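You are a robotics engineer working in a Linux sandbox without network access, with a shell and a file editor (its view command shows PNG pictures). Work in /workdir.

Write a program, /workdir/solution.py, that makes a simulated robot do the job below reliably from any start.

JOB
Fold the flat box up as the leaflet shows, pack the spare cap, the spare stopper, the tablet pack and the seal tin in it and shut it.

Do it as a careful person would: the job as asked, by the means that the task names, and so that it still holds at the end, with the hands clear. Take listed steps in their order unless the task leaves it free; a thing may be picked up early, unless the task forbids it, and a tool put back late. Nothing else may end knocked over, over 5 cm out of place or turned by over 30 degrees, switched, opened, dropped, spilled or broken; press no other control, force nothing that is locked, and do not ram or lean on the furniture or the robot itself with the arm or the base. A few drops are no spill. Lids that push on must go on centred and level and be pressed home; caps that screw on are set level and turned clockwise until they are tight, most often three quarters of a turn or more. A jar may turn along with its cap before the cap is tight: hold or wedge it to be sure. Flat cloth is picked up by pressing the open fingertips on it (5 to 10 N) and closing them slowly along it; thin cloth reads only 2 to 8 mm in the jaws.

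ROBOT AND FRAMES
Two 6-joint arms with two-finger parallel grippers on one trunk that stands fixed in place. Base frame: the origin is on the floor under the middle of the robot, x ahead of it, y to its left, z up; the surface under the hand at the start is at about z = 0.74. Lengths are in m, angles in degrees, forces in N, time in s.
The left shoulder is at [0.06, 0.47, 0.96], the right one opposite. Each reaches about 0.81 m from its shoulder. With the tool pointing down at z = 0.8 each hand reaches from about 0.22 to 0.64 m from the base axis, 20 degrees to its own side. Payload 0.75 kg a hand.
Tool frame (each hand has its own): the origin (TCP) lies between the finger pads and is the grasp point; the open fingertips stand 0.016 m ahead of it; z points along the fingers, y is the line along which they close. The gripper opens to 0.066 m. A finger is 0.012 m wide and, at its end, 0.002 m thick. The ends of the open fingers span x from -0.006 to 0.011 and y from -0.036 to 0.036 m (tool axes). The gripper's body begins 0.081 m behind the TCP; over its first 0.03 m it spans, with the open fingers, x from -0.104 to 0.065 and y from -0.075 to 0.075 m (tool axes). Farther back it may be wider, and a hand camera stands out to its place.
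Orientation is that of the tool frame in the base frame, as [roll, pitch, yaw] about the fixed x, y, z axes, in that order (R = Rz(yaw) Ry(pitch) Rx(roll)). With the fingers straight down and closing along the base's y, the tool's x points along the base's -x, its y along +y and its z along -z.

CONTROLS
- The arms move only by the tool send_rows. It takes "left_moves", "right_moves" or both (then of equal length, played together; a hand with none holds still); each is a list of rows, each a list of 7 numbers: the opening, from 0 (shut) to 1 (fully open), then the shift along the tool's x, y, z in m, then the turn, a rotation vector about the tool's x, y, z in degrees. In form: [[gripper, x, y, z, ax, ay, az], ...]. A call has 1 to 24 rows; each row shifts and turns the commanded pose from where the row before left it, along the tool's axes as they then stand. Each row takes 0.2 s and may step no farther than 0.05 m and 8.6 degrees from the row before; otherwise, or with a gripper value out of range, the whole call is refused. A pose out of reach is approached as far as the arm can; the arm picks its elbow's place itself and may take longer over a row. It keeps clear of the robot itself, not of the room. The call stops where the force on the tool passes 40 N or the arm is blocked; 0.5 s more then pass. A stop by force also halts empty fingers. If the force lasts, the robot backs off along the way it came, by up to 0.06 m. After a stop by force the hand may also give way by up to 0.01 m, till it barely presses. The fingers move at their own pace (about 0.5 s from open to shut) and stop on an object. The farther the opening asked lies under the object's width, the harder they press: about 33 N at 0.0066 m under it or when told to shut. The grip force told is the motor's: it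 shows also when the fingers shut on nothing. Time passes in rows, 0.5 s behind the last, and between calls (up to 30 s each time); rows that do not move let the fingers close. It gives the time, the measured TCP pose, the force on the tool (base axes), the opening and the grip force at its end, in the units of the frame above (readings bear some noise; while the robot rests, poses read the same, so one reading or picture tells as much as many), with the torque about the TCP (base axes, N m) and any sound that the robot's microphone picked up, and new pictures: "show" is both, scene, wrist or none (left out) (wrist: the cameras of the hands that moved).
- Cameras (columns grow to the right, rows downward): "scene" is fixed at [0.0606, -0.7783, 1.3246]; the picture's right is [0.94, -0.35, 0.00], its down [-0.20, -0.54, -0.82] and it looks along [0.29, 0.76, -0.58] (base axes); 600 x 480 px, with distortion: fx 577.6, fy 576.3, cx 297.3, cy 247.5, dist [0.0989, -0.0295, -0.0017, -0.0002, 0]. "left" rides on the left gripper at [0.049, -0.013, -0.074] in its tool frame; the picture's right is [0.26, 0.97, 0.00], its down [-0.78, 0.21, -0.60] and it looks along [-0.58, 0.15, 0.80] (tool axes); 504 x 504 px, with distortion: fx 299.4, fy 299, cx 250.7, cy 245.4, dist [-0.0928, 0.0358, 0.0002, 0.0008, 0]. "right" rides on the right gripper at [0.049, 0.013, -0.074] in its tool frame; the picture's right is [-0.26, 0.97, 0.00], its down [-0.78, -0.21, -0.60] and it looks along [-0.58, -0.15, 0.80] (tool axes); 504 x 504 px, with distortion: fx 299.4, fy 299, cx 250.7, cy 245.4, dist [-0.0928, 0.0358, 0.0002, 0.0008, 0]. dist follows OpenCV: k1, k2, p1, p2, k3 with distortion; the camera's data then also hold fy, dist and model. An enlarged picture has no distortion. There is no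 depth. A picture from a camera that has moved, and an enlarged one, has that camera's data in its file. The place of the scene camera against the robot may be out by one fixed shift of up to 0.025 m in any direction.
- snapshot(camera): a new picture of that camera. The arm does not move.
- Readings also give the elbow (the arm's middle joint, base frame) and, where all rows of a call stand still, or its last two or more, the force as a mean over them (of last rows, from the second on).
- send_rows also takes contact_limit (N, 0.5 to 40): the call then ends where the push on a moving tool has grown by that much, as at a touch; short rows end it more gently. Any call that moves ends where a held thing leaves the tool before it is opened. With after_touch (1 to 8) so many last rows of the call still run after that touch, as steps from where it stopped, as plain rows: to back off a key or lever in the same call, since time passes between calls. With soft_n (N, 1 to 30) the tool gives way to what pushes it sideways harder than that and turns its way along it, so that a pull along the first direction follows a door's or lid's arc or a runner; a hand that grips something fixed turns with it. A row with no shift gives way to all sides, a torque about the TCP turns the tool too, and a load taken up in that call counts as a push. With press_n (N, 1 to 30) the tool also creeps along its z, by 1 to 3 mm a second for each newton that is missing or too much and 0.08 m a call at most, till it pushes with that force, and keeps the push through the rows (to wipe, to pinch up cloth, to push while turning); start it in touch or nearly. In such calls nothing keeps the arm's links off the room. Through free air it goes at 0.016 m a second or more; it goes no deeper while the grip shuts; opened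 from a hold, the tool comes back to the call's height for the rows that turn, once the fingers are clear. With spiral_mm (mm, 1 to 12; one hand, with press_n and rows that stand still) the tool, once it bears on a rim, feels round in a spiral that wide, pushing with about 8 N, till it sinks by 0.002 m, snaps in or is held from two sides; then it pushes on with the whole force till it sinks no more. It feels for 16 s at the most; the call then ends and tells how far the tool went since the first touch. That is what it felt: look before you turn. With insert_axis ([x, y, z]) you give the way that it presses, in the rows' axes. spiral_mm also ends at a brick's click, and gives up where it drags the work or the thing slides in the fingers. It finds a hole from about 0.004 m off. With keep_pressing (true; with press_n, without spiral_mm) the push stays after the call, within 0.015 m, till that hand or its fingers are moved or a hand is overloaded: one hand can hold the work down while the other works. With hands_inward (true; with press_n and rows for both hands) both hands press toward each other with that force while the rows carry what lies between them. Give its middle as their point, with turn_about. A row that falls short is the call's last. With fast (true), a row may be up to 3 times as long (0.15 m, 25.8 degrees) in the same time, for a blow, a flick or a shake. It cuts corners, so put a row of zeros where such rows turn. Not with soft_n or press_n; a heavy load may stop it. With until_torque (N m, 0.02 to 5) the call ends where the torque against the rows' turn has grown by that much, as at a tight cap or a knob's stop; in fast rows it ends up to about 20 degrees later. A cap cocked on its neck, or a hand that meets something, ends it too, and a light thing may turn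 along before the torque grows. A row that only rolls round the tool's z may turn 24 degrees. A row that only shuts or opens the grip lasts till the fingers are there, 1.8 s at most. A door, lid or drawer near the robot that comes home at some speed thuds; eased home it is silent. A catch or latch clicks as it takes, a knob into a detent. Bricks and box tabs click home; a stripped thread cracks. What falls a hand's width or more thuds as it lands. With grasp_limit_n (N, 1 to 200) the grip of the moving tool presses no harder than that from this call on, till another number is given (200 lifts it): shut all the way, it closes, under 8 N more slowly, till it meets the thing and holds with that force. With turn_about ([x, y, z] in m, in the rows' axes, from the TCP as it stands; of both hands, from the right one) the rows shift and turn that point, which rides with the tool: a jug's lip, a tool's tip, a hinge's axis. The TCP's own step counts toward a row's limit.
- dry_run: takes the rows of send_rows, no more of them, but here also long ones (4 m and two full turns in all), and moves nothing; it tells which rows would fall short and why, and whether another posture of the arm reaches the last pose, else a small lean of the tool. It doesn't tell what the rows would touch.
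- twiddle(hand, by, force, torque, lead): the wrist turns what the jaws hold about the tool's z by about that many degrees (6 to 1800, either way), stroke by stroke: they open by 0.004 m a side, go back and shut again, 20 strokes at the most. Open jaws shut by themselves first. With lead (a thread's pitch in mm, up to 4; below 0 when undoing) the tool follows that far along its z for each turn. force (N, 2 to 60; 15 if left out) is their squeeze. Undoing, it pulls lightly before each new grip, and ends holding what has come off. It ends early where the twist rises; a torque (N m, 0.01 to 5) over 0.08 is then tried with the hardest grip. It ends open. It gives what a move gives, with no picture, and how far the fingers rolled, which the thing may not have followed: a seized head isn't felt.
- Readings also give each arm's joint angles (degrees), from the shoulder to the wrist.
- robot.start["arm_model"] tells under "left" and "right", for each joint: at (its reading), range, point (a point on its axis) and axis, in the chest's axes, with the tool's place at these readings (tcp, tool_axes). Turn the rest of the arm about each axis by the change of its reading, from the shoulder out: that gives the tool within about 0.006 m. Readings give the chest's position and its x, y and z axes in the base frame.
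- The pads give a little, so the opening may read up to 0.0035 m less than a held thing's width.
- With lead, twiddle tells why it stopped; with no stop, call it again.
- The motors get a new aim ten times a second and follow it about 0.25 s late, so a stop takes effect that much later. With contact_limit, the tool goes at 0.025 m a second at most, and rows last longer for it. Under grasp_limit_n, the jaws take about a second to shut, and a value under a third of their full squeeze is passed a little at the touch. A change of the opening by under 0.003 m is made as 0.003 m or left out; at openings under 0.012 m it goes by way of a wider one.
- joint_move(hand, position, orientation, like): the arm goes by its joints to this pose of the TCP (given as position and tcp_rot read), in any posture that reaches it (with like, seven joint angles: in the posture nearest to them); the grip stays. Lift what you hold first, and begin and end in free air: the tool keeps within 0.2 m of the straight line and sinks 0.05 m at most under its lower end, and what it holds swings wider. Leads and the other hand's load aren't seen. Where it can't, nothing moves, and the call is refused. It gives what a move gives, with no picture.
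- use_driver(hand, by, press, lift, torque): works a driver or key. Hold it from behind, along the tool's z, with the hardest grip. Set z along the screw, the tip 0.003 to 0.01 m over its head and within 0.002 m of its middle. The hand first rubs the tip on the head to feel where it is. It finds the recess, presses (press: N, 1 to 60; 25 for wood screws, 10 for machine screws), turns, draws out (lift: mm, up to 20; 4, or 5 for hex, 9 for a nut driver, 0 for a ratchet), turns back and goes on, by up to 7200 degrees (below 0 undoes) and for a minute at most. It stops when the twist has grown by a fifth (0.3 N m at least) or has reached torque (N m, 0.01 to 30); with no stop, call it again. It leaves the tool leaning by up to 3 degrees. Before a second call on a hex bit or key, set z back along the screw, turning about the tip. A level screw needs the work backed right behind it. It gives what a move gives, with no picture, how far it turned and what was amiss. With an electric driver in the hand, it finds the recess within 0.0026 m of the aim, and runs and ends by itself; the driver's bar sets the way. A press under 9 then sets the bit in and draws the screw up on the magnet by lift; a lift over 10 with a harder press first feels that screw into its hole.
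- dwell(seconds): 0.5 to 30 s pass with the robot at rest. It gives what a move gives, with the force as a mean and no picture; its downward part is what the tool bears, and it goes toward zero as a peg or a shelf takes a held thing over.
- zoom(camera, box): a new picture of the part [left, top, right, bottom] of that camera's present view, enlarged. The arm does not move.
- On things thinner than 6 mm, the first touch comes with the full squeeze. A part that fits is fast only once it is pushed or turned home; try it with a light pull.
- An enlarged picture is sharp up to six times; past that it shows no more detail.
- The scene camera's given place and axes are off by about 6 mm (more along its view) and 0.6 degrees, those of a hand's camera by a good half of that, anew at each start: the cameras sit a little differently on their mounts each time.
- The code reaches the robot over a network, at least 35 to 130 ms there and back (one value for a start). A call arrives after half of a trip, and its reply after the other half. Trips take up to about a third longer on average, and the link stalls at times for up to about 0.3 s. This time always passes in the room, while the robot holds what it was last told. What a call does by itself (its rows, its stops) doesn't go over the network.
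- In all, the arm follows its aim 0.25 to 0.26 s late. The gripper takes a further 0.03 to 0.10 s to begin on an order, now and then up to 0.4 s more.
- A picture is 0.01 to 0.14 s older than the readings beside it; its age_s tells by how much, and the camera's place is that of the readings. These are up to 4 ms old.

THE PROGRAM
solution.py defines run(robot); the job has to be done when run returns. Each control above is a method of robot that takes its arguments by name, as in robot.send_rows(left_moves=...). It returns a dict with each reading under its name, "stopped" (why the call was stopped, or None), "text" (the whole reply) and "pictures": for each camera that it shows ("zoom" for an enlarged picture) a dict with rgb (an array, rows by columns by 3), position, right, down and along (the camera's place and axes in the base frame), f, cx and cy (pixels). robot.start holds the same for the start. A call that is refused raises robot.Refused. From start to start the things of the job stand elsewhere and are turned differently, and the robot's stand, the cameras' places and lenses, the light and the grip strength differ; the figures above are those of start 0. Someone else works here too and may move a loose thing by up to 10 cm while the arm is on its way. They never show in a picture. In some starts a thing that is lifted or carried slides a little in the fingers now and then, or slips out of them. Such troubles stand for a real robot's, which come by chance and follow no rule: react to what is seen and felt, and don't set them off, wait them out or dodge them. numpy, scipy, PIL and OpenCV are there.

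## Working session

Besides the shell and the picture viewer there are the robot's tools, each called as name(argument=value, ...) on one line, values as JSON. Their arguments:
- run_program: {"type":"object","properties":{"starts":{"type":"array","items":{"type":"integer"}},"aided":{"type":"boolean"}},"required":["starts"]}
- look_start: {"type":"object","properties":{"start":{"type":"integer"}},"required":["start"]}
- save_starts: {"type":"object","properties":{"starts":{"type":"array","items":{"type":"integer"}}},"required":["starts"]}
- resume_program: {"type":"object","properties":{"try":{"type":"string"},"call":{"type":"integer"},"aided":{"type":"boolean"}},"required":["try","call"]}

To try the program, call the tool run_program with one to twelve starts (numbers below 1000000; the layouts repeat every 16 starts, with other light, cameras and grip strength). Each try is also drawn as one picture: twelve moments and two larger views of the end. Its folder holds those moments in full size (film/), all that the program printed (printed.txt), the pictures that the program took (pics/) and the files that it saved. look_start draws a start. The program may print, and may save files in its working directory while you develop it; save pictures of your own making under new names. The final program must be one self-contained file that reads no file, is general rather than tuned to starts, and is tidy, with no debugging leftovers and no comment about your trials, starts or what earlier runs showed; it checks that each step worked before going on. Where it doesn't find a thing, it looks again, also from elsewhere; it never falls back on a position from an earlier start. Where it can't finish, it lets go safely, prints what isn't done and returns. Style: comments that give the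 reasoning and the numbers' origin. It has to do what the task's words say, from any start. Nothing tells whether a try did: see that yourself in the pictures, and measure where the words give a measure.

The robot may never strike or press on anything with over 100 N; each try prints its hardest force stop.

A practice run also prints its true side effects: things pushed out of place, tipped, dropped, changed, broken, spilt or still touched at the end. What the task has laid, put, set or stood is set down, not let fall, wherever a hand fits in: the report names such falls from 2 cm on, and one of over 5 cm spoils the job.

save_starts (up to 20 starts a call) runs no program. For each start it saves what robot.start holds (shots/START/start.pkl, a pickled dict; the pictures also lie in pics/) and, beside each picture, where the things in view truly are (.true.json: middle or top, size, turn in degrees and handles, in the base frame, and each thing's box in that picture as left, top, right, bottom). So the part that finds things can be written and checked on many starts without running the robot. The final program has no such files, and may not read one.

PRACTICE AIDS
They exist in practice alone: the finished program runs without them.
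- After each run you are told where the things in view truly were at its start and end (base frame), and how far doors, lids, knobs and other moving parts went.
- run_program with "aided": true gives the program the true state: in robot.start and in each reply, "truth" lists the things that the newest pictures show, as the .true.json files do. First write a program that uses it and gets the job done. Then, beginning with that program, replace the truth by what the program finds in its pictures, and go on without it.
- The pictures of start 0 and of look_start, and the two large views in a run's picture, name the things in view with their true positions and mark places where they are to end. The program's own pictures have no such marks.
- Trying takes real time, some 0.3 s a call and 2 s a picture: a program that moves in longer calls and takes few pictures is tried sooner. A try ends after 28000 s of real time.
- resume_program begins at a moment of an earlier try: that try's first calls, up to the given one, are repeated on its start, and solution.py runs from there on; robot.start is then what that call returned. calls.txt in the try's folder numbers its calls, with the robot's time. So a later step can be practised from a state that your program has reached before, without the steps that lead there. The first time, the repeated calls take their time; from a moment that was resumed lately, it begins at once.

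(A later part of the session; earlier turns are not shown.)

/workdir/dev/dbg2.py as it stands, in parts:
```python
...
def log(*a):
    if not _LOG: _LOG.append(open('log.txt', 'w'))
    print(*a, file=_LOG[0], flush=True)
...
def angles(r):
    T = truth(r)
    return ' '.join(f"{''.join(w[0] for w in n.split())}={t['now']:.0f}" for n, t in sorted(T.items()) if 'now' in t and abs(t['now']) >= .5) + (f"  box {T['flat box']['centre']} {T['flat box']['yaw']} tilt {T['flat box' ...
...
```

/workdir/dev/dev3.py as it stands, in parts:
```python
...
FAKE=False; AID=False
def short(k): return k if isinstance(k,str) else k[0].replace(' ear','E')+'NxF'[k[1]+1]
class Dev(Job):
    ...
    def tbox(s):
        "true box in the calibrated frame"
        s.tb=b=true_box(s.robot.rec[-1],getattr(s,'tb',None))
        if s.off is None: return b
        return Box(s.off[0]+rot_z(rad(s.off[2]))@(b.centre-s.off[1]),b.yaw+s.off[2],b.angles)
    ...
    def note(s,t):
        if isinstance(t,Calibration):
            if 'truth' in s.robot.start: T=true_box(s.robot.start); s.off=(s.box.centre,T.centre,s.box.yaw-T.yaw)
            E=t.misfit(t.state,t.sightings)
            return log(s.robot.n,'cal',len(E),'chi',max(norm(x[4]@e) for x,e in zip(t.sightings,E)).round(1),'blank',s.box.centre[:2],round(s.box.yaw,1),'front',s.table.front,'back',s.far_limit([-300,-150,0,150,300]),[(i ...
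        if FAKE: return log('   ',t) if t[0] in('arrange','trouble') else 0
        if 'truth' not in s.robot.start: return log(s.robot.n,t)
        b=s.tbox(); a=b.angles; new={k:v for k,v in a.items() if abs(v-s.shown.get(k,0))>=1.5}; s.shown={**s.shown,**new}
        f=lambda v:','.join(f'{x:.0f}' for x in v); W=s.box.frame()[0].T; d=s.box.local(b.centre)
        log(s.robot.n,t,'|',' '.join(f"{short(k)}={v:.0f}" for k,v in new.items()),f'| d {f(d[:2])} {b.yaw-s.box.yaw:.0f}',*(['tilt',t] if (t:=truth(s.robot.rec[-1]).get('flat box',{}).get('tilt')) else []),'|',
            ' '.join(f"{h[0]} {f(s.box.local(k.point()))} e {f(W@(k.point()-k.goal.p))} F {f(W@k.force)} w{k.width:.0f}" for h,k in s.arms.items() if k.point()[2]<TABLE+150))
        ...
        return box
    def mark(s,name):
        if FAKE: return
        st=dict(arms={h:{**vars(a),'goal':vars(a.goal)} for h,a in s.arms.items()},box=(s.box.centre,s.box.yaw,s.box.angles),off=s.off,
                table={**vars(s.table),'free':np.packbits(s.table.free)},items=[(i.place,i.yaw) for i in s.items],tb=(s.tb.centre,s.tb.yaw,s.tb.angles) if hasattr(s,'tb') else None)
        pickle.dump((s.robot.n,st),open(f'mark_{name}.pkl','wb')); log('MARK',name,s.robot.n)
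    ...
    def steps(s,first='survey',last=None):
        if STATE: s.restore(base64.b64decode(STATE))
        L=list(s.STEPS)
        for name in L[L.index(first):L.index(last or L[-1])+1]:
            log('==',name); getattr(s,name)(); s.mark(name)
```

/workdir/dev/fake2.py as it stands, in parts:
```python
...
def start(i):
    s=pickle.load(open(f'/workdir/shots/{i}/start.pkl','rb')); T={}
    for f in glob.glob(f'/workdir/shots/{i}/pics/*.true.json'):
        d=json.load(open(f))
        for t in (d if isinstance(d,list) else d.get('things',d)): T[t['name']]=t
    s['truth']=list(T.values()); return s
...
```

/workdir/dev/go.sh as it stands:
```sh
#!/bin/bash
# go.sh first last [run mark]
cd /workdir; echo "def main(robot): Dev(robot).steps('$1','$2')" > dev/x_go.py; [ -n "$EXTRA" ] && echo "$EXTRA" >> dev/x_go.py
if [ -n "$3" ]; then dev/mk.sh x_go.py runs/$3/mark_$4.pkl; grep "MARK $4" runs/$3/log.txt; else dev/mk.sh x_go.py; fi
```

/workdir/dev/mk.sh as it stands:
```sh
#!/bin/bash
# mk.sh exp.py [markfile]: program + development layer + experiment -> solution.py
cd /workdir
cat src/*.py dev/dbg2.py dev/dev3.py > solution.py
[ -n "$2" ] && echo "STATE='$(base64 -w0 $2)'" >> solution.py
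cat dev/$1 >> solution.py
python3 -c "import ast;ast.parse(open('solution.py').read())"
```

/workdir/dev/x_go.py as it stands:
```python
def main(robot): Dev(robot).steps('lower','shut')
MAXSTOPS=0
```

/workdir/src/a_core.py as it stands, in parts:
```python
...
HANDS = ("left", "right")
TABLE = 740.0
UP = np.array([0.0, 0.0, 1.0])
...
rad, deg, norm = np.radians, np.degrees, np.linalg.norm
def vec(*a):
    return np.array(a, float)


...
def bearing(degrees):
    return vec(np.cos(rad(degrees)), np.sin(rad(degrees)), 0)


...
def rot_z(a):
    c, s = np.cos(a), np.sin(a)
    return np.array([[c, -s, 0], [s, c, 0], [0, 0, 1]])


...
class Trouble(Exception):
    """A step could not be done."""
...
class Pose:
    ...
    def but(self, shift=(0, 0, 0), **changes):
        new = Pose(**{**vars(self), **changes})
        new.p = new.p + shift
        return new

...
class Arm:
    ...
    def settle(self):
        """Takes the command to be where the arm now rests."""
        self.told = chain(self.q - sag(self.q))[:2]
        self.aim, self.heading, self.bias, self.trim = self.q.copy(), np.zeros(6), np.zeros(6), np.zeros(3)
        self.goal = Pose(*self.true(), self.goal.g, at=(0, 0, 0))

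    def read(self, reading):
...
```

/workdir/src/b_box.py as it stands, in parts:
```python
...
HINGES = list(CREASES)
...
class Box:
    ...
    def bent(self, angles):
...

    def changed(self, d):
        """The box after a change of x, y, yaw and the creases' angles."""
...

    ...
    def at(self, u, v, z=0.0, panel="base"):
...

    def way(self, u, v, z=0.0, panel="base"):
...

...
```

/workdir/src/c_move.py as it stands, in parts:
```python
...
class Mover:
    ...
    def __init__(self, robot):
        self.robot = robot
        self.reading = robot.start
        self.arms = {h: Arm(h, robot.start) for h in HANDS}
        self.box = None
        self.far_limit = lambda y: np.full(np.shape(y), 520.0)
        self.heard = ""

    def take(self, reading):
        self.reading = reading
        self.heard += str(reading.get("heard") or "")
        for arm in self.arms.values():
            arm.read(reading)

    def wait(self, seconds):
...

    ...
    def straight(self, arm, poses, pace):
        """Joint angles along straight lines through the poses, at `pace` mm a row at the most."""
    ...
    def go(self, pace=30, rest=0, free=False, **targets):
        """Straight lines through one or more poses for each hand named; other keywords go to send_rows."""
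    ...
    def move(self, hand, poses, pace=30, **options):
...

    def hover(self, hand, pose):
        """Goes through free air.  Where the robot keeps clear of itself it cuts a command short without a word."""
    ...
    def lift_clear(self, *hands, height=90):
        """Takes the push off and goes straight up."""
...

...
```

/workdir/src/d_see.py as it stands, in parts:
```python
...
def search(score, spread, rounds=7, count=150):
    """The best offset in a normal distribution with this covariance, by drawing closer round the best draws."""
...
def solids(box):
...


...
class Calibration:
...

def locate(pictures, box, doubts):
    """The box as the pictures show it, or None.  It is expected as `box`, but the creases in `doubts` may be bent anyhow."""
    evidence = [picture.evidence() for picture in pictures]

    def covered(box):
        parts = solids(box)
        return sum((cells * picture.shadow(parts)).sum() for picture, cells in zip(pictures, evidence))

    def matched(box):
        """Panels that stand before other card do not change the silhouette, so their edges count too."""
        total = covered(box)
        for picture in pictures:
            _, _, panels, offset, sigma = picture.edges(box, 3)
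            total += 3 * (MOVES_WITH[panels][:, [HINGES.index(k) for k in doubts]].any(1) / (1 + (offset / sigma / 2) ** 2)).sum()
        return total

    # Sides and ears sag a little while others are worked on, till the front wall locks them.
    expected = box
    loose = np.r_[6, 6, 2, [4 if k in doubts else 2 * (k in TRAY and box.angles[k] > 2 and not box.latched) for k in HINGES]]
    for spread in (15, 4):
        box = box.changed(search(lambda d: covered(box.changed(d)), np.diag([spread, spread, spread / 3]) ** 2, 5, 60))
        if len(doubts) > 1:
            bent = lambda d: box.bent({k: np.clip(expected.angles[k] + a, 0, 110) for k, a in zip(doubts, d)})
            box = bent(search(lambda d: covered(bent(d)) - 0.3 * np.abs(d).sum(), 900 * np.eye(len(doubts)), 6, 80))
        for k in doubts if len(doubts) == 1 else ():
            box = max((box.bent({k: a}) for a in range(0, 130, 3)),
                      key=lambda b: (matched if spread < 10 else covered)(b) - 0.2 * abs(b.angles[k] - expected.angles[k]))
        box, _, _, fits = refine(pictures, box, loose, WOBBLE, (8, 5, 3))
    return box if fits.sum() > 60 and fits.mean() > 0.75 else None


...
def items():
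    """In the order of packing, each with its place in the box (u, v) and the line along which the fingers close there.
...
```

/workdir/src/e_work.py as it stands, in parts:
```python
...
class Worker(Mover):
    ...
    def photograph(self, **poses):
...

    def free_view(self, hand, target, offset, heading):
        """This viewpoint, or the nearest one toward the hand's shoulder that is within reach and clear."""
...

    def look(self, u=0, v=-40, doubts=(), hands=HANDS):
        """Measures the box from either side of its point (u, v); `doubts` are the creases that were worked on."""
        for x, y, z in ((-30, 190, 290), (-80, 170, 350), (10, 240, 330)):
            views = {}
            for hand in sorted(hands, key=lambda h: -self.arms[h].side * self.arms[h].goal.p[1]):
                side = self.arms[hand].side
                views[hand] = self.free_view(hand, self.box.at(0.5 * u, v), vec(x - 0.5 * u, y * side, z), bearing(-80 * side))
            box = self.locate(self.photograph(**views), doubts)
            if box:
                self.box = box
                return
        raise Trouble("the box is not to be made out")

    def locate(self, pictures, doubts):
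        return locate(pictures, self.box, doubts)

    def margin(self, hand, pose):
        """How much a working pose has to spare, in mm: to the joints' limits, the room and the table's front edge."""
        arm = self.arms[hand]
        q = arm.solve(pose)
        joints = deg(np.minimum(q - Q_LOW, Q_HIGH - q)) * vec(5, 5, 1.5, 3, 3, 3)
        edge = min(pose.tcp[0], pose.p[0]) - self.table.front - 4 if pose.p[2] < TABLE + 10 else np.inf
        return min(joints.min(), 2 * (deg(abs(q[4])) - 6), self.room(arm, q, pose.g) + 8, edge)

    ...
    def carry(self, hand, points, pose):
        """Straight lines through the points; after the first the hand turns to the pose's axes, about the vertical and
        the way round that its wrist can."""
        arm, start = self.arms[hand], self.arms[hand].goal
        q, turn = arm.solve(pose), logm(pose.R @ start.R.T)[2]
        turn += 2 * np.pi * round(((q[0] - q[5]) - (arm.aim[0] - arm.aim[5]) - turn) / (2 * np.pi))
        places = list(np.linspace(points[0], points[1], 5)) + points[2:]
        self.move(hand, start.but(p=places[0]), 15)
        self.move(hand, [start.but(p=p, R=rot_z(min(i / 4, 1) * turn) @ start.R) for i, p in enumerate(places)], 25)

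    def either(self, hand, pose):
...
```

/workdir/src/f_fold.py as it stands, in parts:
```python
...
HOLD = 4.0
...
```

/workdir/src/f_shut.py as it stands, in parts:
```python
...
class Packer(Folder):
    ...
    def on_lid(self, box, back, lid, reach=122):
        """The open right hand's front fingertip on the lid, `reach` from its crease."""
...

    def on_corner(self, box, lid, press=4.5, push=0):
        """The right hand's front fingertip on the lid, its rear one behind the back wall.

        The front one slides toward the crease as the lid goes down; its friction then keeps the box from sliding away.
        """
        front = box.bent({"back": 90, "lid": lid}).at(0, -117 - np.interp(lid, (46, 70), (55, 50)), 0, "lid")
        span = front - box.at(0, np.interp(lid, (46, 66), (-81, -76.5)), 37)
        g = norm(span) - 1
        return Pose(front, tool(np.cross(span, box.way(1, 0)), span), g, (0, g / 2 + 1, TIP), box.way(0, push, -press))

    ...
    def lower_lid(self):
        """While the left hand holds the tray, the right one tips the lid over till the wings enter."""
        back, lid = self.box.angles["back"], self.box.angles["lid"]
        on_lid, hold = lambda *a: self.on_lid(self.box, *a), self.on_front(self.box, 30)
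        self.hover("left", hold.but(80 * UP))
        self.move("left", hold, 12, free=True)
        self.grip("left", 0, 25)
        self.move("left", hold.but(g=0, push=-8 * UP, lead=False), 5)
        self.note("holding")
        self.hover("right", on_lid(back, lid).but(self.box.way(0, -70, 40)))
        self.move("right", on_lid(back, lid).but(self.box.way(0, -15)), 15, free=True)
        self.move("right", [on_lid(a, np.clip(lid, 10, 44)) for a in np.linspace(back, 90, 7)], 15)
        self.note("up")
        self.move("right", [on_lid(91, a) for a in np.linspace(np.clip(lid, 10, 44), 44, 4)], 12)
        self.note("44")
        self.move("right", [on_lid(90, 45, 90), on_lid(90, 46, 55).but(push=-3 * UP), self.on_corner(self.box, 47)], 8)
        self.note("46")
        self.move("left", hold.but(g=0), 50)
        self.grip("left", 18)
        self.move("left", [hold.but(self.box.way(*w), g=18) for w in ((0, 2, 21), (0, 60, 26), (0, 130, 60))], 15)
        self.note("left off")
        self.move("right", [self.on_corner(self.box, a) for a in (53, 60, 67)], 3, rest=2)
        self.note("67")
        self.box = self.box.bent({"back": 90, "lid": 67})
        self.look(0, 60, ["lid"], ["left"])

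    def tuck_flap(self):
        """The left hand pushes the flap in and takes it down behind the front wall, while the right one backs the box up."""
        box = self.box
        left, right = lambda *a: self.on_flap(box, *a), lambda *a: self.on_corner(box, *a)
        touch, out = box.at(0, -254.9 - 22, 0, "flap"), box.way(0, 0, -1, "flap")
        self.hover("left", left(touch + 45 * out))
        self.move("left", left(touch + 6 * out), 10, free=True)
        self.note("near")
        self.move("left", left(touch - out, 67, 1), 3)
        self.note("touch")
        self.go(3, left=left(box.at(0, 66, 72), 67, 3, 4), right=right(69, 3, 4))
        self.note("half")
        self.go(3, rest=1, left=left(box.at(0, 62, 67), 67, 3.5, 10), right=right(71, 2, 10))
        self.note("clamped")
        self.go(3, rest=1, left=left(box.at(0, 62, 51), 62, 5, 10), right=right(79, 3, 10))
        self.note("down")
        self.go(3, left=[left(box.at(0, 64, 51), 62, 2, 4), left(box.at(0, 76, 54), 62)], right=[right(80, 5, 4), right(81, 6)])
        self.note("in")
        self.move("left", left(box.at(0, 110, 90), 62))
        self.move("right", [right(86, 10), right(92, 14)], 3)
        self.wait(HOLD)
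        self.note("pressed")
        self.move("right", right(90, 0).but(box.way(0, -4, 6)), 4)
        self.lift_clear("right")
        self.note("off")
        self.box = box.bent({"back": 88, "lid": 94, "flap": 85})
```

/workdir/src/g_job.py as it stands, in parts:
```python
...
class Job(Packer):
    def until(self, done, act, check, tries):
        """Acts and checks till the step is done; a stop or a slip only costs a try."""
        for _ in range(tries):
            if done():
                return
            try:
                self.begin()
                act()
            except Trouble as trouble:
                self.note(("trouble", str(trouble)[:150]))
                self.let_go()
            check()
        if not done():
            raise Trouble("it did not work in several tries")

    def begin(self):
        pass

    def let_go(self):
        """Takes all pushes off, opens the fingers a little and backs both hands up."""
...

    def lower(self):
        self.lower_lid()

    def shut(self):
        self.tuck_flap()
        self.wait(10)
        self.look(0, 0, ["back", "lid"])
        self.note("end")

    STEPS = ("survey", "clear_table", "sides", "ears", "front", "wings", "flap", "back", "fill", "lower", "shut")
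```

View /tmp/m.png

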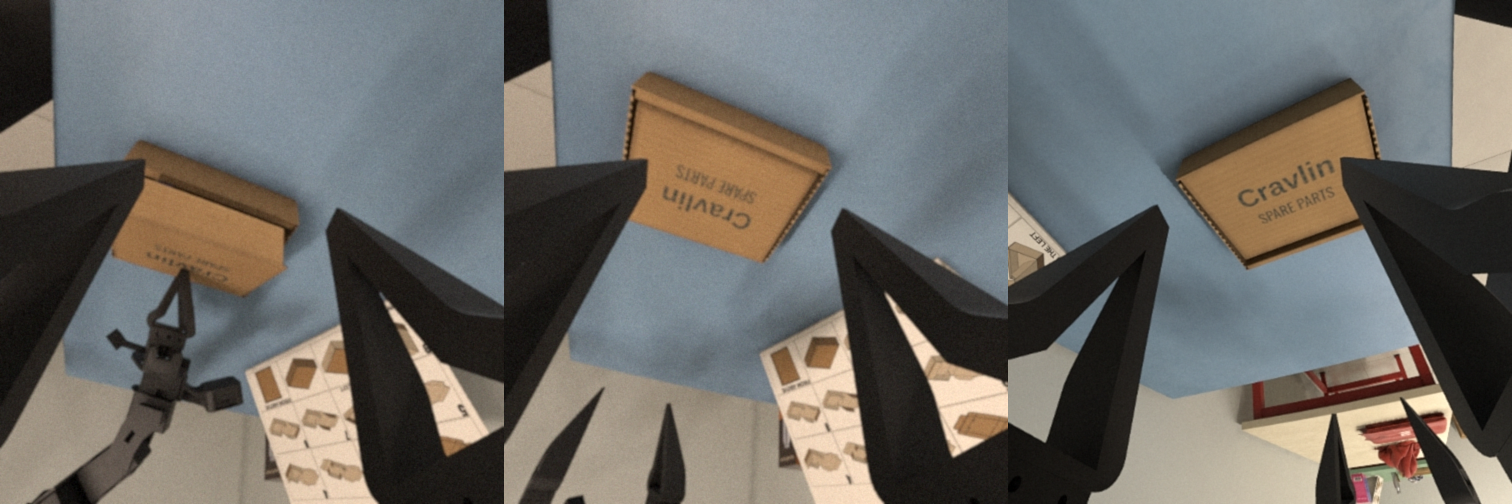

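```bash
cd /workdir; python3 - <<'E'
def sub(f,a,b):
    s=open(f).read(); assert s.count(a)==1,(f,a,s.count(a)); open(f,'w').write(s.replace(a,b))
f='src/f_shut.py'
sub(f,'def on_corner(self, box, lid, press=4.5, push=0):','def on_corner(self, box, lid, press=3.5, push=0):')
sub(f,'''[on_lid(90, 45, 90), on_lid(90, 46, 55).but(push=-3 * UP), self.on_corner(self.box, 47)]''','''[on_lid(90, 44, 90), on_lid(90, 45, 55).but(push=-2.5 * UP), self.on_corner(self.box, 45, 3)]''')
s=open(f).read()
a=s.index('        self.move("left", left(touch - out, 67, 1), 3)')
s=s[:a]+'''        self.move("left", left(touch - out), 3)
        self.note("touch")
        self.go(3, left=left(box.at(0, 66, 72), 67, 1.5, 4), right=right(69, 2.5, 4))
        self.note("half")
        self.go(3, rest=1, left=left(box.at(0, 62, 67), 67, 2, 9.5), right=right(71, 2, 9.5))
        self.note("clamped")
        self.go(3, left=left(box.at(0, 62, 51), 62, 2.5, 9.5), right=right(79, 3, 9.5))
        self.note("down")
        self.go(3, left=[left(box.at(0, 64, 51), 62, 1, 4), left(box.at(0, 76, 54), 62)], right=[right(80, 4, 4), right(81, 5)])
        self.note("in")
        self.move("left", left(box.at(0, 110, 90), 62))

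    def shut_lid(self):
        """Presses just hard enough to bring the lid flush; one that then still stands ajar is pressed harder."""
        ajar = self.box.angles["back"] + self.box.angles["lid"] > 160
        if ajar:
            self.hover("right", self.on_corner(self.box, 80, 0).but(50 * UP))
        else:
            self.lower_lid()
            self.tuck_flap()
        self.move("right", [self.on_corner(self.box, 82, 5), self.on_corner(self.box, 90, 15 if ajar else 9)], 3)
        self.wait(HOLD)
        self.note("pressed")
        self.move("right", self.on_corner(self.box, 90, 0).but(self.box.way(0, -4, 6)), 4)
        self.lift_clear("right")
        self.wait(8)
'''
open(f,'w').write(s)

f='src/d_see.py'
sub(f,'''def locate(pictures, box, doubts):
    """The box as the pictures show it, or None.  It is expected as `box`, but the creases in `doubts` may be bent anyhow."""''',
'''def locate(pictures, guesses, doubts, reach):
    """The box as the pictures show it, or None.

    It is expected within about `reach` of one of the guesses, but the creases in `doubts` may be bent anyhow.
    """''')
sub(f,'''    # Sides and ears sag a little while others are worked on, till the front wall locks them.
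    expected = box
''','''    def slid(box, spread):
        return box.changed(search(lambda d: covered(box.changed(d)), np.diag([spread, spread, spread / 3]) ** 2, 5, 60 + 2 * spread))

    box = expected = max((slid(guess, reach) for guess in guesses), key=covered)
    # Sides and ears sag a little while others are worked on, till the front wall locks them.
''')
sub(f,'''    for spread in (15, 4):
        box = box.changed(search(lambda d: covered(box.changed(d)), np.diag([spread, spread, spread / 3]) ** 2, 5, 60))
''','''    for first in (True, False):
        box = box if first else slid(box, 4)
''')
sub(f,'(matched if spread < 10 else covered)','(covered if first else matched)')

f='src/e_work.py'
s=open(f).read(); a=s.index('    def look('); b=s.index('    def margin(')
s=s[:a]+'''    def look(self, u=0, v=-40, doubts=(), hands=HANDS, or_else=()):
        """Measures the box from either side of its point (u, v); `doubts` are the creases that were worked on."""
        guesses = [self.box] + [self.box.bent(angles) for angles in or_else]
        # A raised lid fits into the picture only from farther off.
        scale = 1.3 if np.vstack(solids(self.box))[:, 2].max() > TABLE + 130 else 1
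        for x, y, z, reach in ((-30, 190, 290, 15), (-80, 170, 350, 50), (10, 240, 330, 50)):
            views = {}
            for hand in sorted(hands, key=lambda h: -self.arms[h].side * self.arms[h].goal.p[1]):
                side = self.arms[hand].side
                views[hand] = self.free_view(hand, self.box.at(0.5 * u, v), scale * vec(x - 0.5 * u, y * side, z), bearing(-80 * side))
            box = locate(self.photograph(**views), guesses, doubts, reach)
            self.note(("LOOK", box, doubts, guesses, reach))
            if box:
                self.box = box
                return
        raise Trouble("the box is not to be made out")

'''+s[b:]
open(f,'w').write(s)
sub(f,'''        self.move(hand, start.but(p=places[0]), 15)
        self.move(hand, [start.but(p=p, R=rot_z(min(i / 4, 1) * turn) @ start.R) for i, p in enumerate(places)], 25)
''','''        way = [start.but(p=p, R=rot_z(min(i / 4, 1) * turn) @ start.R) for i, p in enumerate(places)]
        # All of the way is planned first: were some of it out of reach, the thing would still be on the table.
        self.straight(arm, way + [pose], 25)
        self.move(hand, way[0], 15)
        self.move(hand, way[1:], 25)
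''')
f='src/c_move.py'
sub(f,'''        self.heard = ""
''','')
sub(f,'''        self.heard += str(reading.get("heard") or "")
''','')
sub('src/a_core.py','self.aim, self.heading, self.bias, self.trim = self.q.copy(), np.zeros(6), np.zeros(6), np.zeros(3)','self.aim, self.heading, self.bias = self.q.copy(), np.zeros(6), np.zeros(6)')

f='src/g_job.py'
sub(f,'''                self.begin()
''','')
sub(f,'''    def begin(self):
        pass

''','')
s=open(f).read(); a=s.index('    def lower(self)')
s=s[:a]+'''    def shut(self):
        def check():
            # The hands keep clear of a lid that may have sprung open again.
            self.box = self.box.bent({"back": 51, "lid": 44, "flap": 55})
            self.look(0, -30, ["back", "lid", "flap"], or_else=[{"back": 88, "lid": 92, "flap": 85}])

        self.until(lambda: self.box.angles["back"] + self.box.angles["lid"] > 176, self.shut_lid, check, 5)


STEPS = ((Job.survey, "finding the box and the things"), (Job.clear_table, "making room"),
         (Job.sides, "folding the sides up"), (Job.ears, "folding the ears in"), (Job.front, "locking the front wall"),
         (Job.wings, "folding the lid's wings"), (Job.flap, "folding the lid's flap"), (Job.back, "raising the back wall"),
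         (Job.fill, "packing the four things"), (Job.shut, "shutting the lid"))


def run(robot):
    job = Job(robot)
    for i, (step, _) in enumerate(STEPS):
        try:
            step(job)
        except (Trouble, robot.Refused) as trouble:
            job.let_go()
            print(f"Not done: {', '.join(name for _, name in STEPS[i:])} ({trouble}).")
            return
    print("The box is folded, packed and shut.")
'''
open(f,'w').write(s)

f='dev/dev3.py'
s=open(f).read(); a=s.index('    def locate('); b=s.index('    def mark(')
s=s[:a]+'''    def looked(s,box,doubts,guesses,reach):
        T=s.tbox() if 'truth' in s.robot.start else None
        pk=lambda b:b and (b.centre,b.yaw,b.angles)
        s.looks.append(dict(n=s.robot.n,call=len(s.robot.rec)-1,guess=pk(guesses[0]),guesses=[pk(g) for g in guesses],reach=reach,true=pk(T),box=pk(box),doubts=list(doubts),errors={h:a.errors for h,a in s.arms.items()},mount={h:(a.mount,a.shoulder) for h,a in s.arms.items()})); pickle.dump(s.looks,open('looks.pkl','wb'))
        if box is None: return log(s.robot.n,'LOOK failed')
        log(s.robot.n,'LOOK',box.centre[:2],round(box.yaw,1),' '.join(f'{short(k)}={box.angles[k]:.0f}'+(f'({T.angles[k]:.0f})' if T and abs(T.angles[k]-box.angles[k])>2 else '') for k in HINGES if k in doubts or T and abs(T.angles[k]-box.angles[k])>5),
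            *(['POSE OFF',(box.centre-T.centre)[:2],round(box.yaw-T.yaw,1)] if T and (norm(box.centre-T.centre)>3 or abs(box.yaw-T.yaw)>1.5) else []))
'''+s[b:]
s=s.replace('''        if FAKE: return log('   ',t)''','''        if t[0]=='LOOK': return 0 if FAKE else s.looked(*t[1:])
        if FAKE: return log('   ',t)''')
s=s.replace("L=list(s.STEPS)","L=[f.__name__ for f,_ in STEPS]")
open(f,'w').write(s)
E
cat dev/t_look.py; cat > dev/s.sh <<'E'
#!/bin/bash
# s.sh [run]: short summary of the last (or given) run's logs
d=$(ls -d /workdir/runs/${1}* | tail -1); p=${d%_start*}
for r in ${p}_*; do echo "== $r"; grep -E "STOP|trouble|short|failed|POSE OFF|Trouble|Error| cal " $r/log.txt | sed 's/np.float64//g; s/ | l .*//; s/ | r .*//' | cut -c1-170 | head -${N:-12}
 echo "   $(grep MARK $r/log.txt | awk '{printf "%s:%s ",$2,$3}')"; grep LOOK $r/log.txt | tail -1 | cut -c1-120; done
E
chmod +x dev/s.sh; EXTRA="MAXSTOPS=4" dev/go.sh survey shut
```

```text
"""t_look.py run-glob [n...]: tracker on recorded looks; env WRONG=1 starts from the previous look"""
from data import *
import time
from multiprocessing import Pool
def cases(pattern,ns):
    for d in sorted(glob.glob(f'/workdir/runs/{pattern}/looks.pkl')):
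        run=d.split('/')[-2]; L=pickle.load(open(d,'rb'))
        for i,l in enumerate(L):
            if not ns or l['n'] in ns: yield run,l,L[max(i-1,0)]
RECS={}
def pictures(run,l):
    if run not in RECS: RECS[run]=load(run)
    r=RECS[run][l['call']]; P=[]; st=pickle.load(open('/workdir/shots/0/start.pkl','rb'))
    for h in r['pics']:
        a=Arm(h,st); a.errors=l['errors'][h]
        if 'mount' in l: a.mount,a.shoulder=l['mount'][h]
        else:
            r0=load('050_'+run.split('_')[1])[0]; a=Arm(h,r0); a.errors=l['errors'][h]
        a.read(r); s=shot(r,h); P.append(Picture(a,s)); P[-1].rgb=s['rgb']
    return P
def one(c):
    run,l,prev=c; P=pictures(run,l); T=Box(*l['true']); G=Box(*l['guess']); t0=time.time()
    if os.environ.get('WRONG'): G=G.bent({k:prev['true'][2][k] for k in l['doubts']}).changed(vec(9,-8,3))
    b=locate(P,G,l['doubts']); ims=[overlay(p,p.rgb,b or T) for p in P]
    if b is None: return f"{run} {l['n']} NONE",ims,1
    bad={k:b.angles[k]-T.angles[k] for k in HINGES if abs(b.angles[k]-T.angles[k])>(4 if k in l['doubts'] else 5)}; off=norm(b.centre-T.centre)>3.5 or abs(b.yaw-T.yaw)>1.3
    return f"{run} {l['n']} {time.time()-t0:.0f}s {(b.centre-T.centre)[:2]} {b.yaw-T.yaw:.1f} "+' '.join(f'{short(k)}={b.angles[k]:.0f}({T.angles[k]:.0f})' for k in HINGES if k in bad or k in l['doubts']),ims,bool(bad) or off
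if __name__=='__main__':
    ns=[int(x) for x in sys.argv[2:]]; cv2.setNumThreads(1)
    R=Pool(2).map(one,list(cases(sys.argv[1],ns)))
    for t,_,bad in R:
        if bad or ns or os.environ.get('ALL'): print(t)
    print(len(R),'looks',sum(r[2] for r in R),'off')
    ims=[im for _,I,bad in R if bad or ns for im in I][:8]
    if ims: sheet(ims,4 if len(ims)>2 else 2,400 if len(ims)>2 else 700)
```

```bash
cd /workdir; sed -i "s/b=locate(P,G,l\['doubts'\])/b=locate(P,[G]+[Box(*g) for g in l.get('guesses',[0])[1:]],l['doubts'],l.get('reach',15))/" dev/t_look.py; cd dev; timeout 500 python3 t_look.py '05[678]*'
```

```text
056_start4 636 2s [-0.6  0.8] -0.5 back=53(51) lid=41(42) flap=69(62)
056_start4 645 2s [-0.7  1.1] -0.6 back=53(51) lid=41(42) flap=69(62)
057_start4 636 2s [1.  0.4] 0.3 back=58(51) lid=31(42) flap=69(54)
057_start4 645 2s [ 0.1 -9.3] 0.1 back=67(51) lid=27(42) flap=69(54)
058_start4 612 1s [-0.1 -0.7] -0.0 lid=70(69) flap=69(63)
9 looks 5 off
```

run_program(starts=[0,3,7,10], aided=true)

```text
start 0: the program ran to its end; ended at 1335 s after 513 calls; force stops 2, the hardest at 50 N; side effects: none; picture: runs/059_start0/film.png
truly, at the start (base frame, m): flat box middle [0.297, 0.01, 0.741], turned 176.0 degrees; spare cap middle [0.323, 0.334, 0.752], turned 43.0 degrees; flat box inside top [0.297, 0.009, 0.743], turned 176.0 degrees; spare stopper middle [0.47, 0.203, 0.753], turned -141.0 degrees; tablet pack middle [0.313, -0.411, 0.75], turned -31.0 degrees; seal tin middle [0.435, -0.381, 0.749], turned 35.0 degrees; flat box lid middle [0.285, -0.176, 0.741], turned to 0.0 degrees (shut 90.0, open 0.0); flat box back wall middle [0.291, -0.085, 0.741], turned to -0.0 degrees (shut 90.0, open 0.0); flat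 box left lid wing middle [0.388, -0.185, 0.741], turned to 0.0 degrees (shut 90.0, open 0.0); flat box front wall middle [0.304, 0.106, 0.741], turned to -0.0 degrees (shut 90.0, open 0.0); flat box left back ear middle [0.404, -0.092, 0.741], turned to 0.0 degrees (shut 90.0, open 0.0); flat box wall top middle [0.305, 0.131, 0.741], turned to -0.0 degrees (shut 90.0, open 0.0); flat box inner wall middle [0.307, 0.155, 0.741], turned to 0.0 degrees (shut 90.0, open 0.0); flat box left front ear middle [0.416, 0.1, 0.741], turned to -0.0 degrees (shut 90.0, open 0.0); flat box lid flap middle [0.279, -0.262, 0.741], turned to 0.0 degrees (shut 90.0, open 0.0); flat box left side middle [0.41, 0.003, 0.741], turned to 0.0 degrees (shut 90.0, open 0.0)
truly, at the end (base frame, m): flat box middle [0.403, 0.005, 0.741], turned 163.0 degrees; spare cap middle [0.321, 0.432, 0.752], turned 57.0 degrees; flat box inside top [0.402, 0.003, 0.743], turned 163.0 degrees; spare stopper middle [0.469, 0.433, 0.753], turned -111.0 degrees; tablet pack middle [0.313, -0.411, 0.75], turned -31.0 degrees; seal tin middle [0.436, -0.434, 0.749], turned 20.0 degrees; flat box left back ear middle [0.455, -0.086, 0.77], turned to 86.5 degrees (shut 90.0, open 0.0); flat box left side middle [0.497, -0.024, 0.762], turned to 69.7 degrees (shut 90.0, open 0.0); flat box left front ear middle [0.495, 0.055, 0.771], turned to 81.0 degrees (shut 90.0, open 0.0); flat box right back ear middle [0.311, -0.044, 0.769], turned to 83.7 degrees (shut 90.0, open 0.0); flat box inner wall middle [0.433, 0.105, 0.779], turned to 65.7 degrees (shut 90.0, open 0.0); flat box right front ear middle [0.356, 0.096, 0.77], turned to 85.4 degrees (shut 90.0, open 0.0); flat box right side middle [0.309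, 0.033, 0.762], turned to 74.2 degrees (shut 90.0, open 0.0); flat box back wall middle [0.375, -0.087, 0.741], turned to 0.0 degrees (shut 90.0, open 0.0); flat box front wall middle [0.43, 0.096, 0.749], turned to 19.8 degrees (shut 90.0, open 0.0); flat box wall top middle [0.436, 0.116, 0.759], turned to 43.9 degrees (shut 90.0, open 0.0)
truly, parts that move: flat box lid turns from 90 (shut) to 0 (open) degrees: 0 at the start, -0.5 to 0 on the way, -0 at the end; flat box back wall turns from 90 (shut) to 0 (open) degrees: -0 at the start, -0 to 1.2 on the way, 0 at the end; flat box left lid wing turns from 90 (shut) to 0 (open) degrees: 0 at the start, 0 to 0.1 on the way, 0.1 at the end; flat box front wall turns from 90 (shut) to 0 (open) degrees: -0 at the start, -4.8 to 90.6 on the way, 19.8 at the end; flat box left back ear turns from 90 (shut) to 0 (open) degrees: 0 at the start, -1.6 to 150.8 on the way, 86.5 at the end; flat box wall top turns from 90 (shut) to 0 (open) degrees: -0 at the start, -0.1 to 79 on the way, 43.9 at the end; flat box inner wall turns from 90 (shut) to 0 (open) degrees: 0 at the start, 0 to 112.5 on the way, 65.7 at the end; flat box left front ear turns from 90 (shut) to 0 (open) degrees: -0 at the start, -0.1 to 145.9 on the way, 81 at the end

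start 3: the program ran to its end; ended at 262 s after 143 calls; force stops 0; side effects: none; picture: runs/059_start3/film.png
truly, at the start (base frame, m): flat box middle [0.422, -0.094, 0.741], turned 165.0 degrees; spare cap middle [0.324, 0.174, 0.752], turned -91.0 degrees; flat box inside top [0.421, -0.095, 0.743], turned 165.0 degrees; spare stopper middle [0.487, 0.231, 0.753], turned -48.0 degrees; tablet pack middle [0.417, -0.468, 0.75], turned -54.0 degrees; seal tin middle [0.646, -0.362, 0.749], turned -36.0 degrees; flat box lid middle [0.374, -0.274, 0.741], turned to -0.0 degrees (shut 90.0, open 0.0); flat box lid flap middle [0.352, -0.357, 0.741], turned to 0.0 degrees (shut 90.0, open 0.0); flat box right lid wing middle [0.274, -0.25, 0.741], turned to 0.0 degrees (shut 90.0, open 0.0); flat box back wall middle [0.397, -0.186, 0.741], turned to -0.0 degrees (shut 90.0, open 0.0); flat box left lid wing middle [0.473, -0.303, 0.741], turned to 0.0 degrees (shut 90.0, open 0.0); flat box right back ear middle [0.288, -0.157, 0.741], turned to 0.0 degrees (shut 90.0, open 0.0); flat box right front ear middle [0.337, 0.03, 0.741], turned to -0.0 degrees (shut 90.0, open 0.0); flat box left back ear middle [0.507, -0.214, 0.741], turned to 0.0 degrees (shut 90.0, open 0.0); flat box inner wall middle [0.459, 0.047, 0.741], turned to 0.0 degrees (shut 90.0, open 0.0); flat box wall top middle [0.453, 0.023, 0.741], turned to -0.0 degrees (shut 90.0, open 0.0)
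truly, at the end (base frame, m): flat box middle [0.422, -0.094, 0.741], turned 165.0 degrees; spare cap middle [0.324, 0.433, 0.752], turned -46.0 degrees; flat box inside top [0.421, -0.095, 0.743], turned 165.0 degrees; spare stopper middle [0.489, 0.431, 0.753], turned -33.0 degrees; tablet pack middle [0.414, -0.436, 0.75], turned -1.0 degrees; seal tin middle [0.646, -0.362, 0.749], turned -36.0 degrees; flat box lid flap middle [0.352, -0.357, 0.741], turned to 0.0 degrees (shut 90.0, open 0.0); flat box left lid wing middle [0.473, -0.303, 0.741], turned to 0.0 degrees (shut 90.0, open 0.0); flat box lid middle [0.374, -0.274, 0.741], turned to -0.0 degrees (shut 90.0, open 0.0); flat box right lid wing middle [0.274, -0.25, 0.741], turned to 0.0 degrees (shut 90.0, open 0.0); flat box left back ear middle [0.507, -0.214, 0.741], turned to 0.0 degrees (shut 90.0, open 0.0); flat box back wall middle [0.397, -0.186, 0.741], turned to -0.0 degrees (shut 90.0, open 0.0); flat box right back ear middle [0.288, -0.157, 0.741], turned to 0.0 degrees (shut 90.0, open 0.0); flat box right front ear middle [0.337, 0.03, 0.741], turned to -0.0 degrees (shut 90.0, open 0.0); flat box inner wall middle [0.459, 0.047, 0.741], turned to 0.0 degrees (shut 90.0, open 0.0); flat box left side middle [0.531, -0.122, 0.741], turned to 0.0 degrees (shut 90.0, open 0.0)
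truly, parts that move: flat box lid turns from 90 (shut) to 0 (open) degrees: -0 at the start, -0 to -0 on the way, -0 at the end; flat box lid flap turns from 90 (shut) to 0 (open) degrees: 0 at the start, 0 to 0 on the way, 0 at the end; flat box right lid wing turns from 90 (shut) to 0 (open) degrees: 0 at the start, 0 to 0 on the way, 0 at the end; flat box back wall turns from 90 (shut) to 0 (open) degrees: -0 at the start, -0 to -0 on the way, -0 at the end; flat box left lid wing turns from 90 (shut) to 0 (open) degrees: 0 at the start, 0 to 0 on the way, 0 at the end; flat box right back ear turns from 90 (shut) to 0 (open) degrees: 0 at the start, 0 to 0 on the way, 0 at the end; flat box right front ear turns from 90 (shut) to 0 (open) degrees: -0 at the start, -0 to -0 on the way, -0 at the end; flat box left back ear turns from 90 (shut) to 0 (open) degrees: 0 at the start, 0 to 0 on the way, 0 at the end

start 7: the program ran to its end; ended at 419 s after 248 calls; force stops 0; side effects: none; picture: runs/059_start7/film.png
truly, at the start (base frame, m): flat box middle [0.262, 0.054, 0.741], turned -142.0 degrees; spare cap middle [0.294, 0.502, 0.752], turned -33.0 degrees; flat box inside top [0.263, 0.052, 0.743], turned -142.0 degrees; spare stopper middle [0.512, 0.422, 0.753], turned -165.0 degrees; tablet pack middle [0.311, -0.273, 0.75], turned 162.0 degrees; seal tin middle [0.468, -0.297, 0.749], turned -6.0 degrees; flat box back wall middle [0.321, -0.022, 0.741], turned to -0.0 degrees (shut 90.0, open 0.0); flat box right back ear middle [0.232, -0.091, 0.741], turned to 0.0 degrees (shut 90.0, open 0.0); flat box lid middle [0.377, -0.093, 0.741], turned to 0.0 degrees (shut 90.0, open 0.0); flat box right lid wing middle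 [0.297, -0.159, 0.741], turned to 0.0 degrees (shut 90.0, open 0.0); flat box right side middle [0.173, -0.016, 0.741], turned to 0.0 degrees (shut 90.0, open 0.0); flat box left back ear middle [0.409, 0.049, 0.741], turned to 0.0 degrees (shut 90.0, open 0.0); flat box left front ear middle [0.29, 0.2, 0.741], turned to -0.0 degrees (shut 90.0, open 0.0); flat box left lid wing middle [0.46, -0.031, 0.741], turned to 0.0 degrees (shut 90.0, open 0.0); flat box left side middle [0.351, 0.124, 0.741], turned to 0.0 degrees (shut 90.0, open 0.0); flat box lid flap middle [0.43, -0.16, 0.741], turned to 0.0 degrees (shut 90.0, open 0.0)
truly, at the end (base frame, m): flat box middle [0.262, 0.054, 0.741], turned -142.0 degrees; spare cap middle [0.294, 0.502, 0.752], turned -33.0 degrees; flat box inside top [0.263, 0.052, 0.743], turned -142.0 degrees; spare stopper middle [0.512, 0.422, 0.753], turned -165.0 degrees; tablet pack middle [0.311, -0.273, 0.75], turned 162.0 degrees; seal tin middle [0.468, -0.297, 0.749], turned -6.0 degrees; flat box right lid wing middle [0.297, -0.159, 0.741], turned to 0.0 degrees (shut 90.0, open 0.0); flat box lid flap middle [0.43, -0.16, 0.741], turned to 0.0 degrees (shut 90.0, open 0.0); box leaflet middle [0.683, 0.107, 0.873], turned -74.0 degrees; flat box lid middle [0.377, -0.093, 0.741], turned to 0.0 degrees (shut 90.0, open 0.0); flat box left side middle [0.351, 0.124, 0.741], turned to 0.0 degrees (shut 90.0, open 0.0); flat box right back ear middle [0.232, -0.091, 0.741], turned to 0.0 degrees (shut 90.0, open 0.0); flat box left front ear middle [0.29, 0.2, 0.741], turned to -0.0 degrees (shut 90.0, open 0.0); flat box left back ear middle [0.409, 0.049, 0.741], turned to 0.0 degrees (shut 90.0, open 0.0); flat box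 back wall middle [0.321, -0.022, 0.741], turned to -0.0 degrees (shut 90.0, open 0.0); flat box left lid wing middle [0.46, -0.031, 0.741], turned to 0.0 degrees (shut 90.0, open 0.0)
truly, parts that move: flat box back wall turns from 90 (shut) to 0 (open) degrees: -0 at the start, -0 to -0 on the way, -0 at the end; flat box right back ear turns from 90 (shut) to 0 (open) degrees: 0 at the start, 0 to 0 on the way, 0 at the end; flat box lid turns from 90 (shut) to 0 (open) degrees: 0 at the start, 0 to 0 on the way, 0 at the end; flat box right lid wing turns from 90 (shut) to 0 (open) degrees: 0 at the start, 0 to 0 on the way, 0 at the end; flat box right side turns from 90 (shut) to 0 (open) degrees: 0 at the start, 0 to 0 on the way, 0 at the end; flat box left back ear turns from 90 (shut) to 0 (open) degrees: 0 at the start, 0 to 0 on the way, 0 at the end; flat box left front ear turns from 90 (shut) to 0 (open) degrees: -0 at the start, -0 to -0 on the way, -0 at the end; flat box left lid wing turns from 90 (shut) to 0 (open) degrees: 0 at the start, 0 to 0 on the way, 0 at the end

start 10: the program ran to its end; ended at 1190 s after 472 calls; force stops 0; side effects: none; picture: runs/059_start10/film.png
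truly, at the start (base frame, m): flat box middle [0.482, 0.003, 0.741], turned 179.0 degrees; spare cap middle [0.469, 0.332, 0.752], turned -46.0 degrees; flat box inside top [0.482, 0.002, 0.743], turned 179.0 degrees; spare stopper middle [0.555, 0.281, 0.753], turned -69.0 degrees; tablet pack middle [0.461, -0.352, 0.75], turned -155.0 degrees; seal tin middle [0.664, -0.297, 0.749], turned -140.0 degrees; flat box right front ear middle [0.371, 0.104, 0.741], turned to -0.0 degrees (shut 90.0, open 0.0); flat box right side middle [0.369, 0.006, 0.741], turned to 0.0 degrees (shut 90.0, open 0.0); flat box right lid wing middle [0.375, -0.183, 0.741], turned to 0.0 degrees (shut 90.0, open 0.0); flat box right back ear middle [0.367, -0.089, 0.741], turned to 0.0 degrees (shut 90.0, open 0.0); flat box front wall middle [0.484, 0.099, 0.741], turned to -0.0 degrees (shut 90.0, open 0.0); flat box wall top middle [0.485, 0.124, 0.741], turned to -0.0 degrees (shut 90.0, open 0.0); flat box inner wall middle [0.485, 0.148, 0.741], turned to 0.0 degrees (shut 90.0, open 0.0); flat box lid middle [0.478, -0.183, 0.741], turned to 0.0 degrees (shut 90.0, open 0.0); flat box back wall middle [0.48, -0.092, 0.741], turned to -0.0 degrees (shut 90.0, open 0.0); flat box lid flap middle [0.476, -0.269, 0.741], turned to 0.0 degrees (shut 90.0, open 0.0)
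truly, at the end (base frame, m): flat box middle [0.457, 0.015, 0.742], turned -178.0 degrees; spare cap middle [0.468, 0.426, 0.752], turned -45.0 degrees; flat box inside top [0.457, 0.013, 0.743], turned -178.0 degrees; spare stopper middle [0.368, 0.428, 0.753], turned -54.0 degrees; tablet pack middle [0.459, -0.442, 0.75], turned -168.0 degrees; seal tin middle [0.542, -0.532, 0.749], turned -155.0 degrees; flat box right back ear middle [0.385, -0.06, 0.77], turned to 86.1 degrees (shut 90.0, open 0.0); flat box left back ear middle [0.536, -0.054, 0.77], turned to 85.0 degrees (shut 90.0, open 0.0); flat box right side middle [0.359, 0.011, 0.762], turned to 71.4 degrees (shut 90.0, open 0.0); flat box back wall middle [0.461, -0.081, 0.742], turned to -0.0 degrees (shut 90.0, open 0.0); flat box right front ear middle [0.382, 0.084, 0.771], turned to 88.2 degrees (shut 90.0, open 0.0); flat box inner wall middle [0.451, 0.16, 0.743], turned to 1.4 degrees (shut 90.0, open 0.0); flat box left side middle [0.556, 0.019, 0.762], turned to 70.1 degrees (shut 90.0, open 0.0); flat box left front ear middle [0.527, 0.092, 0.771], turned to 83.6 degrees (shut 90.0, open 0.0); flat box wall top middle [0.452, 0.136, 0.742], turned to 1.0 degrees (shut 90.0, open 0.0); flat box lid middle [0.465, -0.171, 0.741], turned to 0.0 degrees (shut 90.0, open 0.0)
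truly, parts that move: flat box right front ear turns from 90 (shut) to 0 (open) degrees: -0 at the start, -1.4 to 154.7 on the way, 88.2 at the end; flat box right side turns from 90 (shut) to 0 (open) degrees: 0 at the start, 0 to 134.8 on the way, 71.4 at the end; flat box right lid wing turns from 90 (shut) to 0 (open) degrees: 0 at the start, 0 to 0.1 on the way, 0.1 at the end; flat box right back ear turns from 90 (shut) to 0 (open) degrees: 0 at the start, -1.4 to 149.9 on the way, 86.1 at the end; flat box front wall turns from 90 (shut) to 0 (open) degrees: -0 at the start, -2 to 0.2 on the way, -0 at the end; flat box wall top turns from 90 (shut) to 0 (open) degrees: -0 at the start, -0.1 to 4.1 on the way, 1 at the end; flat box inner wall turns from 90 (shut) to 0 (open) degrees: 0 at the start, -0.3 to 3.5 on the way, 1.4 at the end; flat box lid turns from 90 (shut) to 0 (open) degrees: 0 at the start, 0 to 0 on the way, 0 at the end
```

```bash
cd /workdir; dev/s.sh
```

```text
== /workdir/runs/059_start0
58 cal 22 chi 2.0 blank [295.3  12.1] -4.0 front 165.0 back [508. 505. 505. 811. 811.] [('ack', [311.0, -409.0]), ('tin', [431.0, -380.0]), ('cap', [322.0, 334.0]), ('per
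   STOP 420 stopped in row 3 (right hand): the force on the tool passed its limit at 47 N (the readings are from after the
420 ('trouble', 'stopped in row 3 (right hand): the force on the tool passed its limit at 47 N (the readings are from after the stop); the commanded pose is now the me') 
   STOP 450 stopped in row 3 (right hand): the force on the tool passed its limit at 50 N (the readings are from after the
450 ('trouble', 'stopped in row 3 (right hand): the force on the tool passed its limit at 50 N (the readings are from after the stop); the commanded pose is now the me') 
481 LOOK [384.    3.3] -14.2 front=48(43) top=88(39) inner=101(65) frontEF=73(81) POSE OFF [-0.3  7.1] -0.2
493 LOOK [401.3  26.7] -13.1 front=48(42) top=88(39) inner=101(65) frontEN=90(83) frontEF=75(81) POSE OFF [-1.   3.5] -0.2
   STOP 505 stopped in row 5 (left hand): the held thing left the tool; the commanded pose is now the measured one
505 ('trouble', 'stopped in row 5 (left hand): the held thing left the tool; the commanded pose is now the measured one') | front=2 top=71 inner=104 sideN=74 frontEN=85 f
513 LOOK [399.6  10. ] -17.0 front=20 top=70(44) inner=37(66) POSE OFF [-1.7  2.8] -0.1
    raise Trouble("it did not work in several tries")
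<run_path>.Trouble: it did not work in several tries
   survey:58 clear_table:108 sides:199 ears:328 
513 LOOK [399.6  10. ] -17.0 front=20 top=70(44) inner=37(66) POSE OFF [-1.7  2.8] -0.1
== /workdir/runs/059_start10
58 cal 22 chi 2.4 blank [485.9  12.3] -0.5 front 324.0 back [811. 811. 811. 811. 811.] [('ack', [468.0, -344.0]), ('tin', [672.0, -285.0]), ('cap', [469.0, 339.0]), ('per
261 LOOK [438.4  30.1] 1.0 frontEF=9 POSE OFF [ 1.7 -2.8] 0.5
361 LOOK [473.2  30.1] 1.3 front=2(-0) top=0 inner=0 POSE OFF [ 2.5 -2.1] -0.2
464 ('trouble', 'the left arm does not reach [462. 136. 743.]') | top=3 inner=3 | d -2,1 0
469 ('short', 'left', array([-22.6,  -6.9, -27.4])) | top=1 inner=1 | d -6,-5 0 | 
    raise Trouble("it did not work in several tries")
<run_path>.Trouble: it did not work in several tries
   survey:58 clear_table:118 sides:220 ears:337 
472 LOOK [462.7  23.9] 3.3 front=2(-0) top=0 inner=0
== /workdir/runs/059_start3
58 cal 22 chi 1.1 blank [415.8 -91.9] -14.7 front 261.0 back [811. 679. 709. 760. 811.] [('ack', [413.0, -467.0]), ('tin', [641.0, -359.0]), ('cap', [319.0, 176.0]), ('pe
    raise Trouble("it did not work in several tries")
<run_path>.Trouble: it did not work in several tries
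   survey:58 
== /workdir/runs/059_start7
58 cal 22 chi 0.9 blank [259.2  49.9] 37.6 front 162.0 back [736. 811. 607. 565. 556.] [('ack', [306.0, -276.0]), ('tin', [462.0, -302.0]), ('cap', [296.0, 498.0]), ('per
98 ('trouble', 'the spare stopper could not be gripped') |  | d 0,0 0 | 
143 ('trouble', 'the spare stopper could not be gripped') |  | d 0,0 0 | 
191 ('trouble', 'the spare stopper could not be gripped') |  | d 0,0 0 | 
238 ('trouble', 'the spare stopper could not be gripped') |  | d 0,0 0 | 
    raise Trouble("it did not work in several tries")
<run_path>.Trouble: it did not work in several tries
   survey:58 
```

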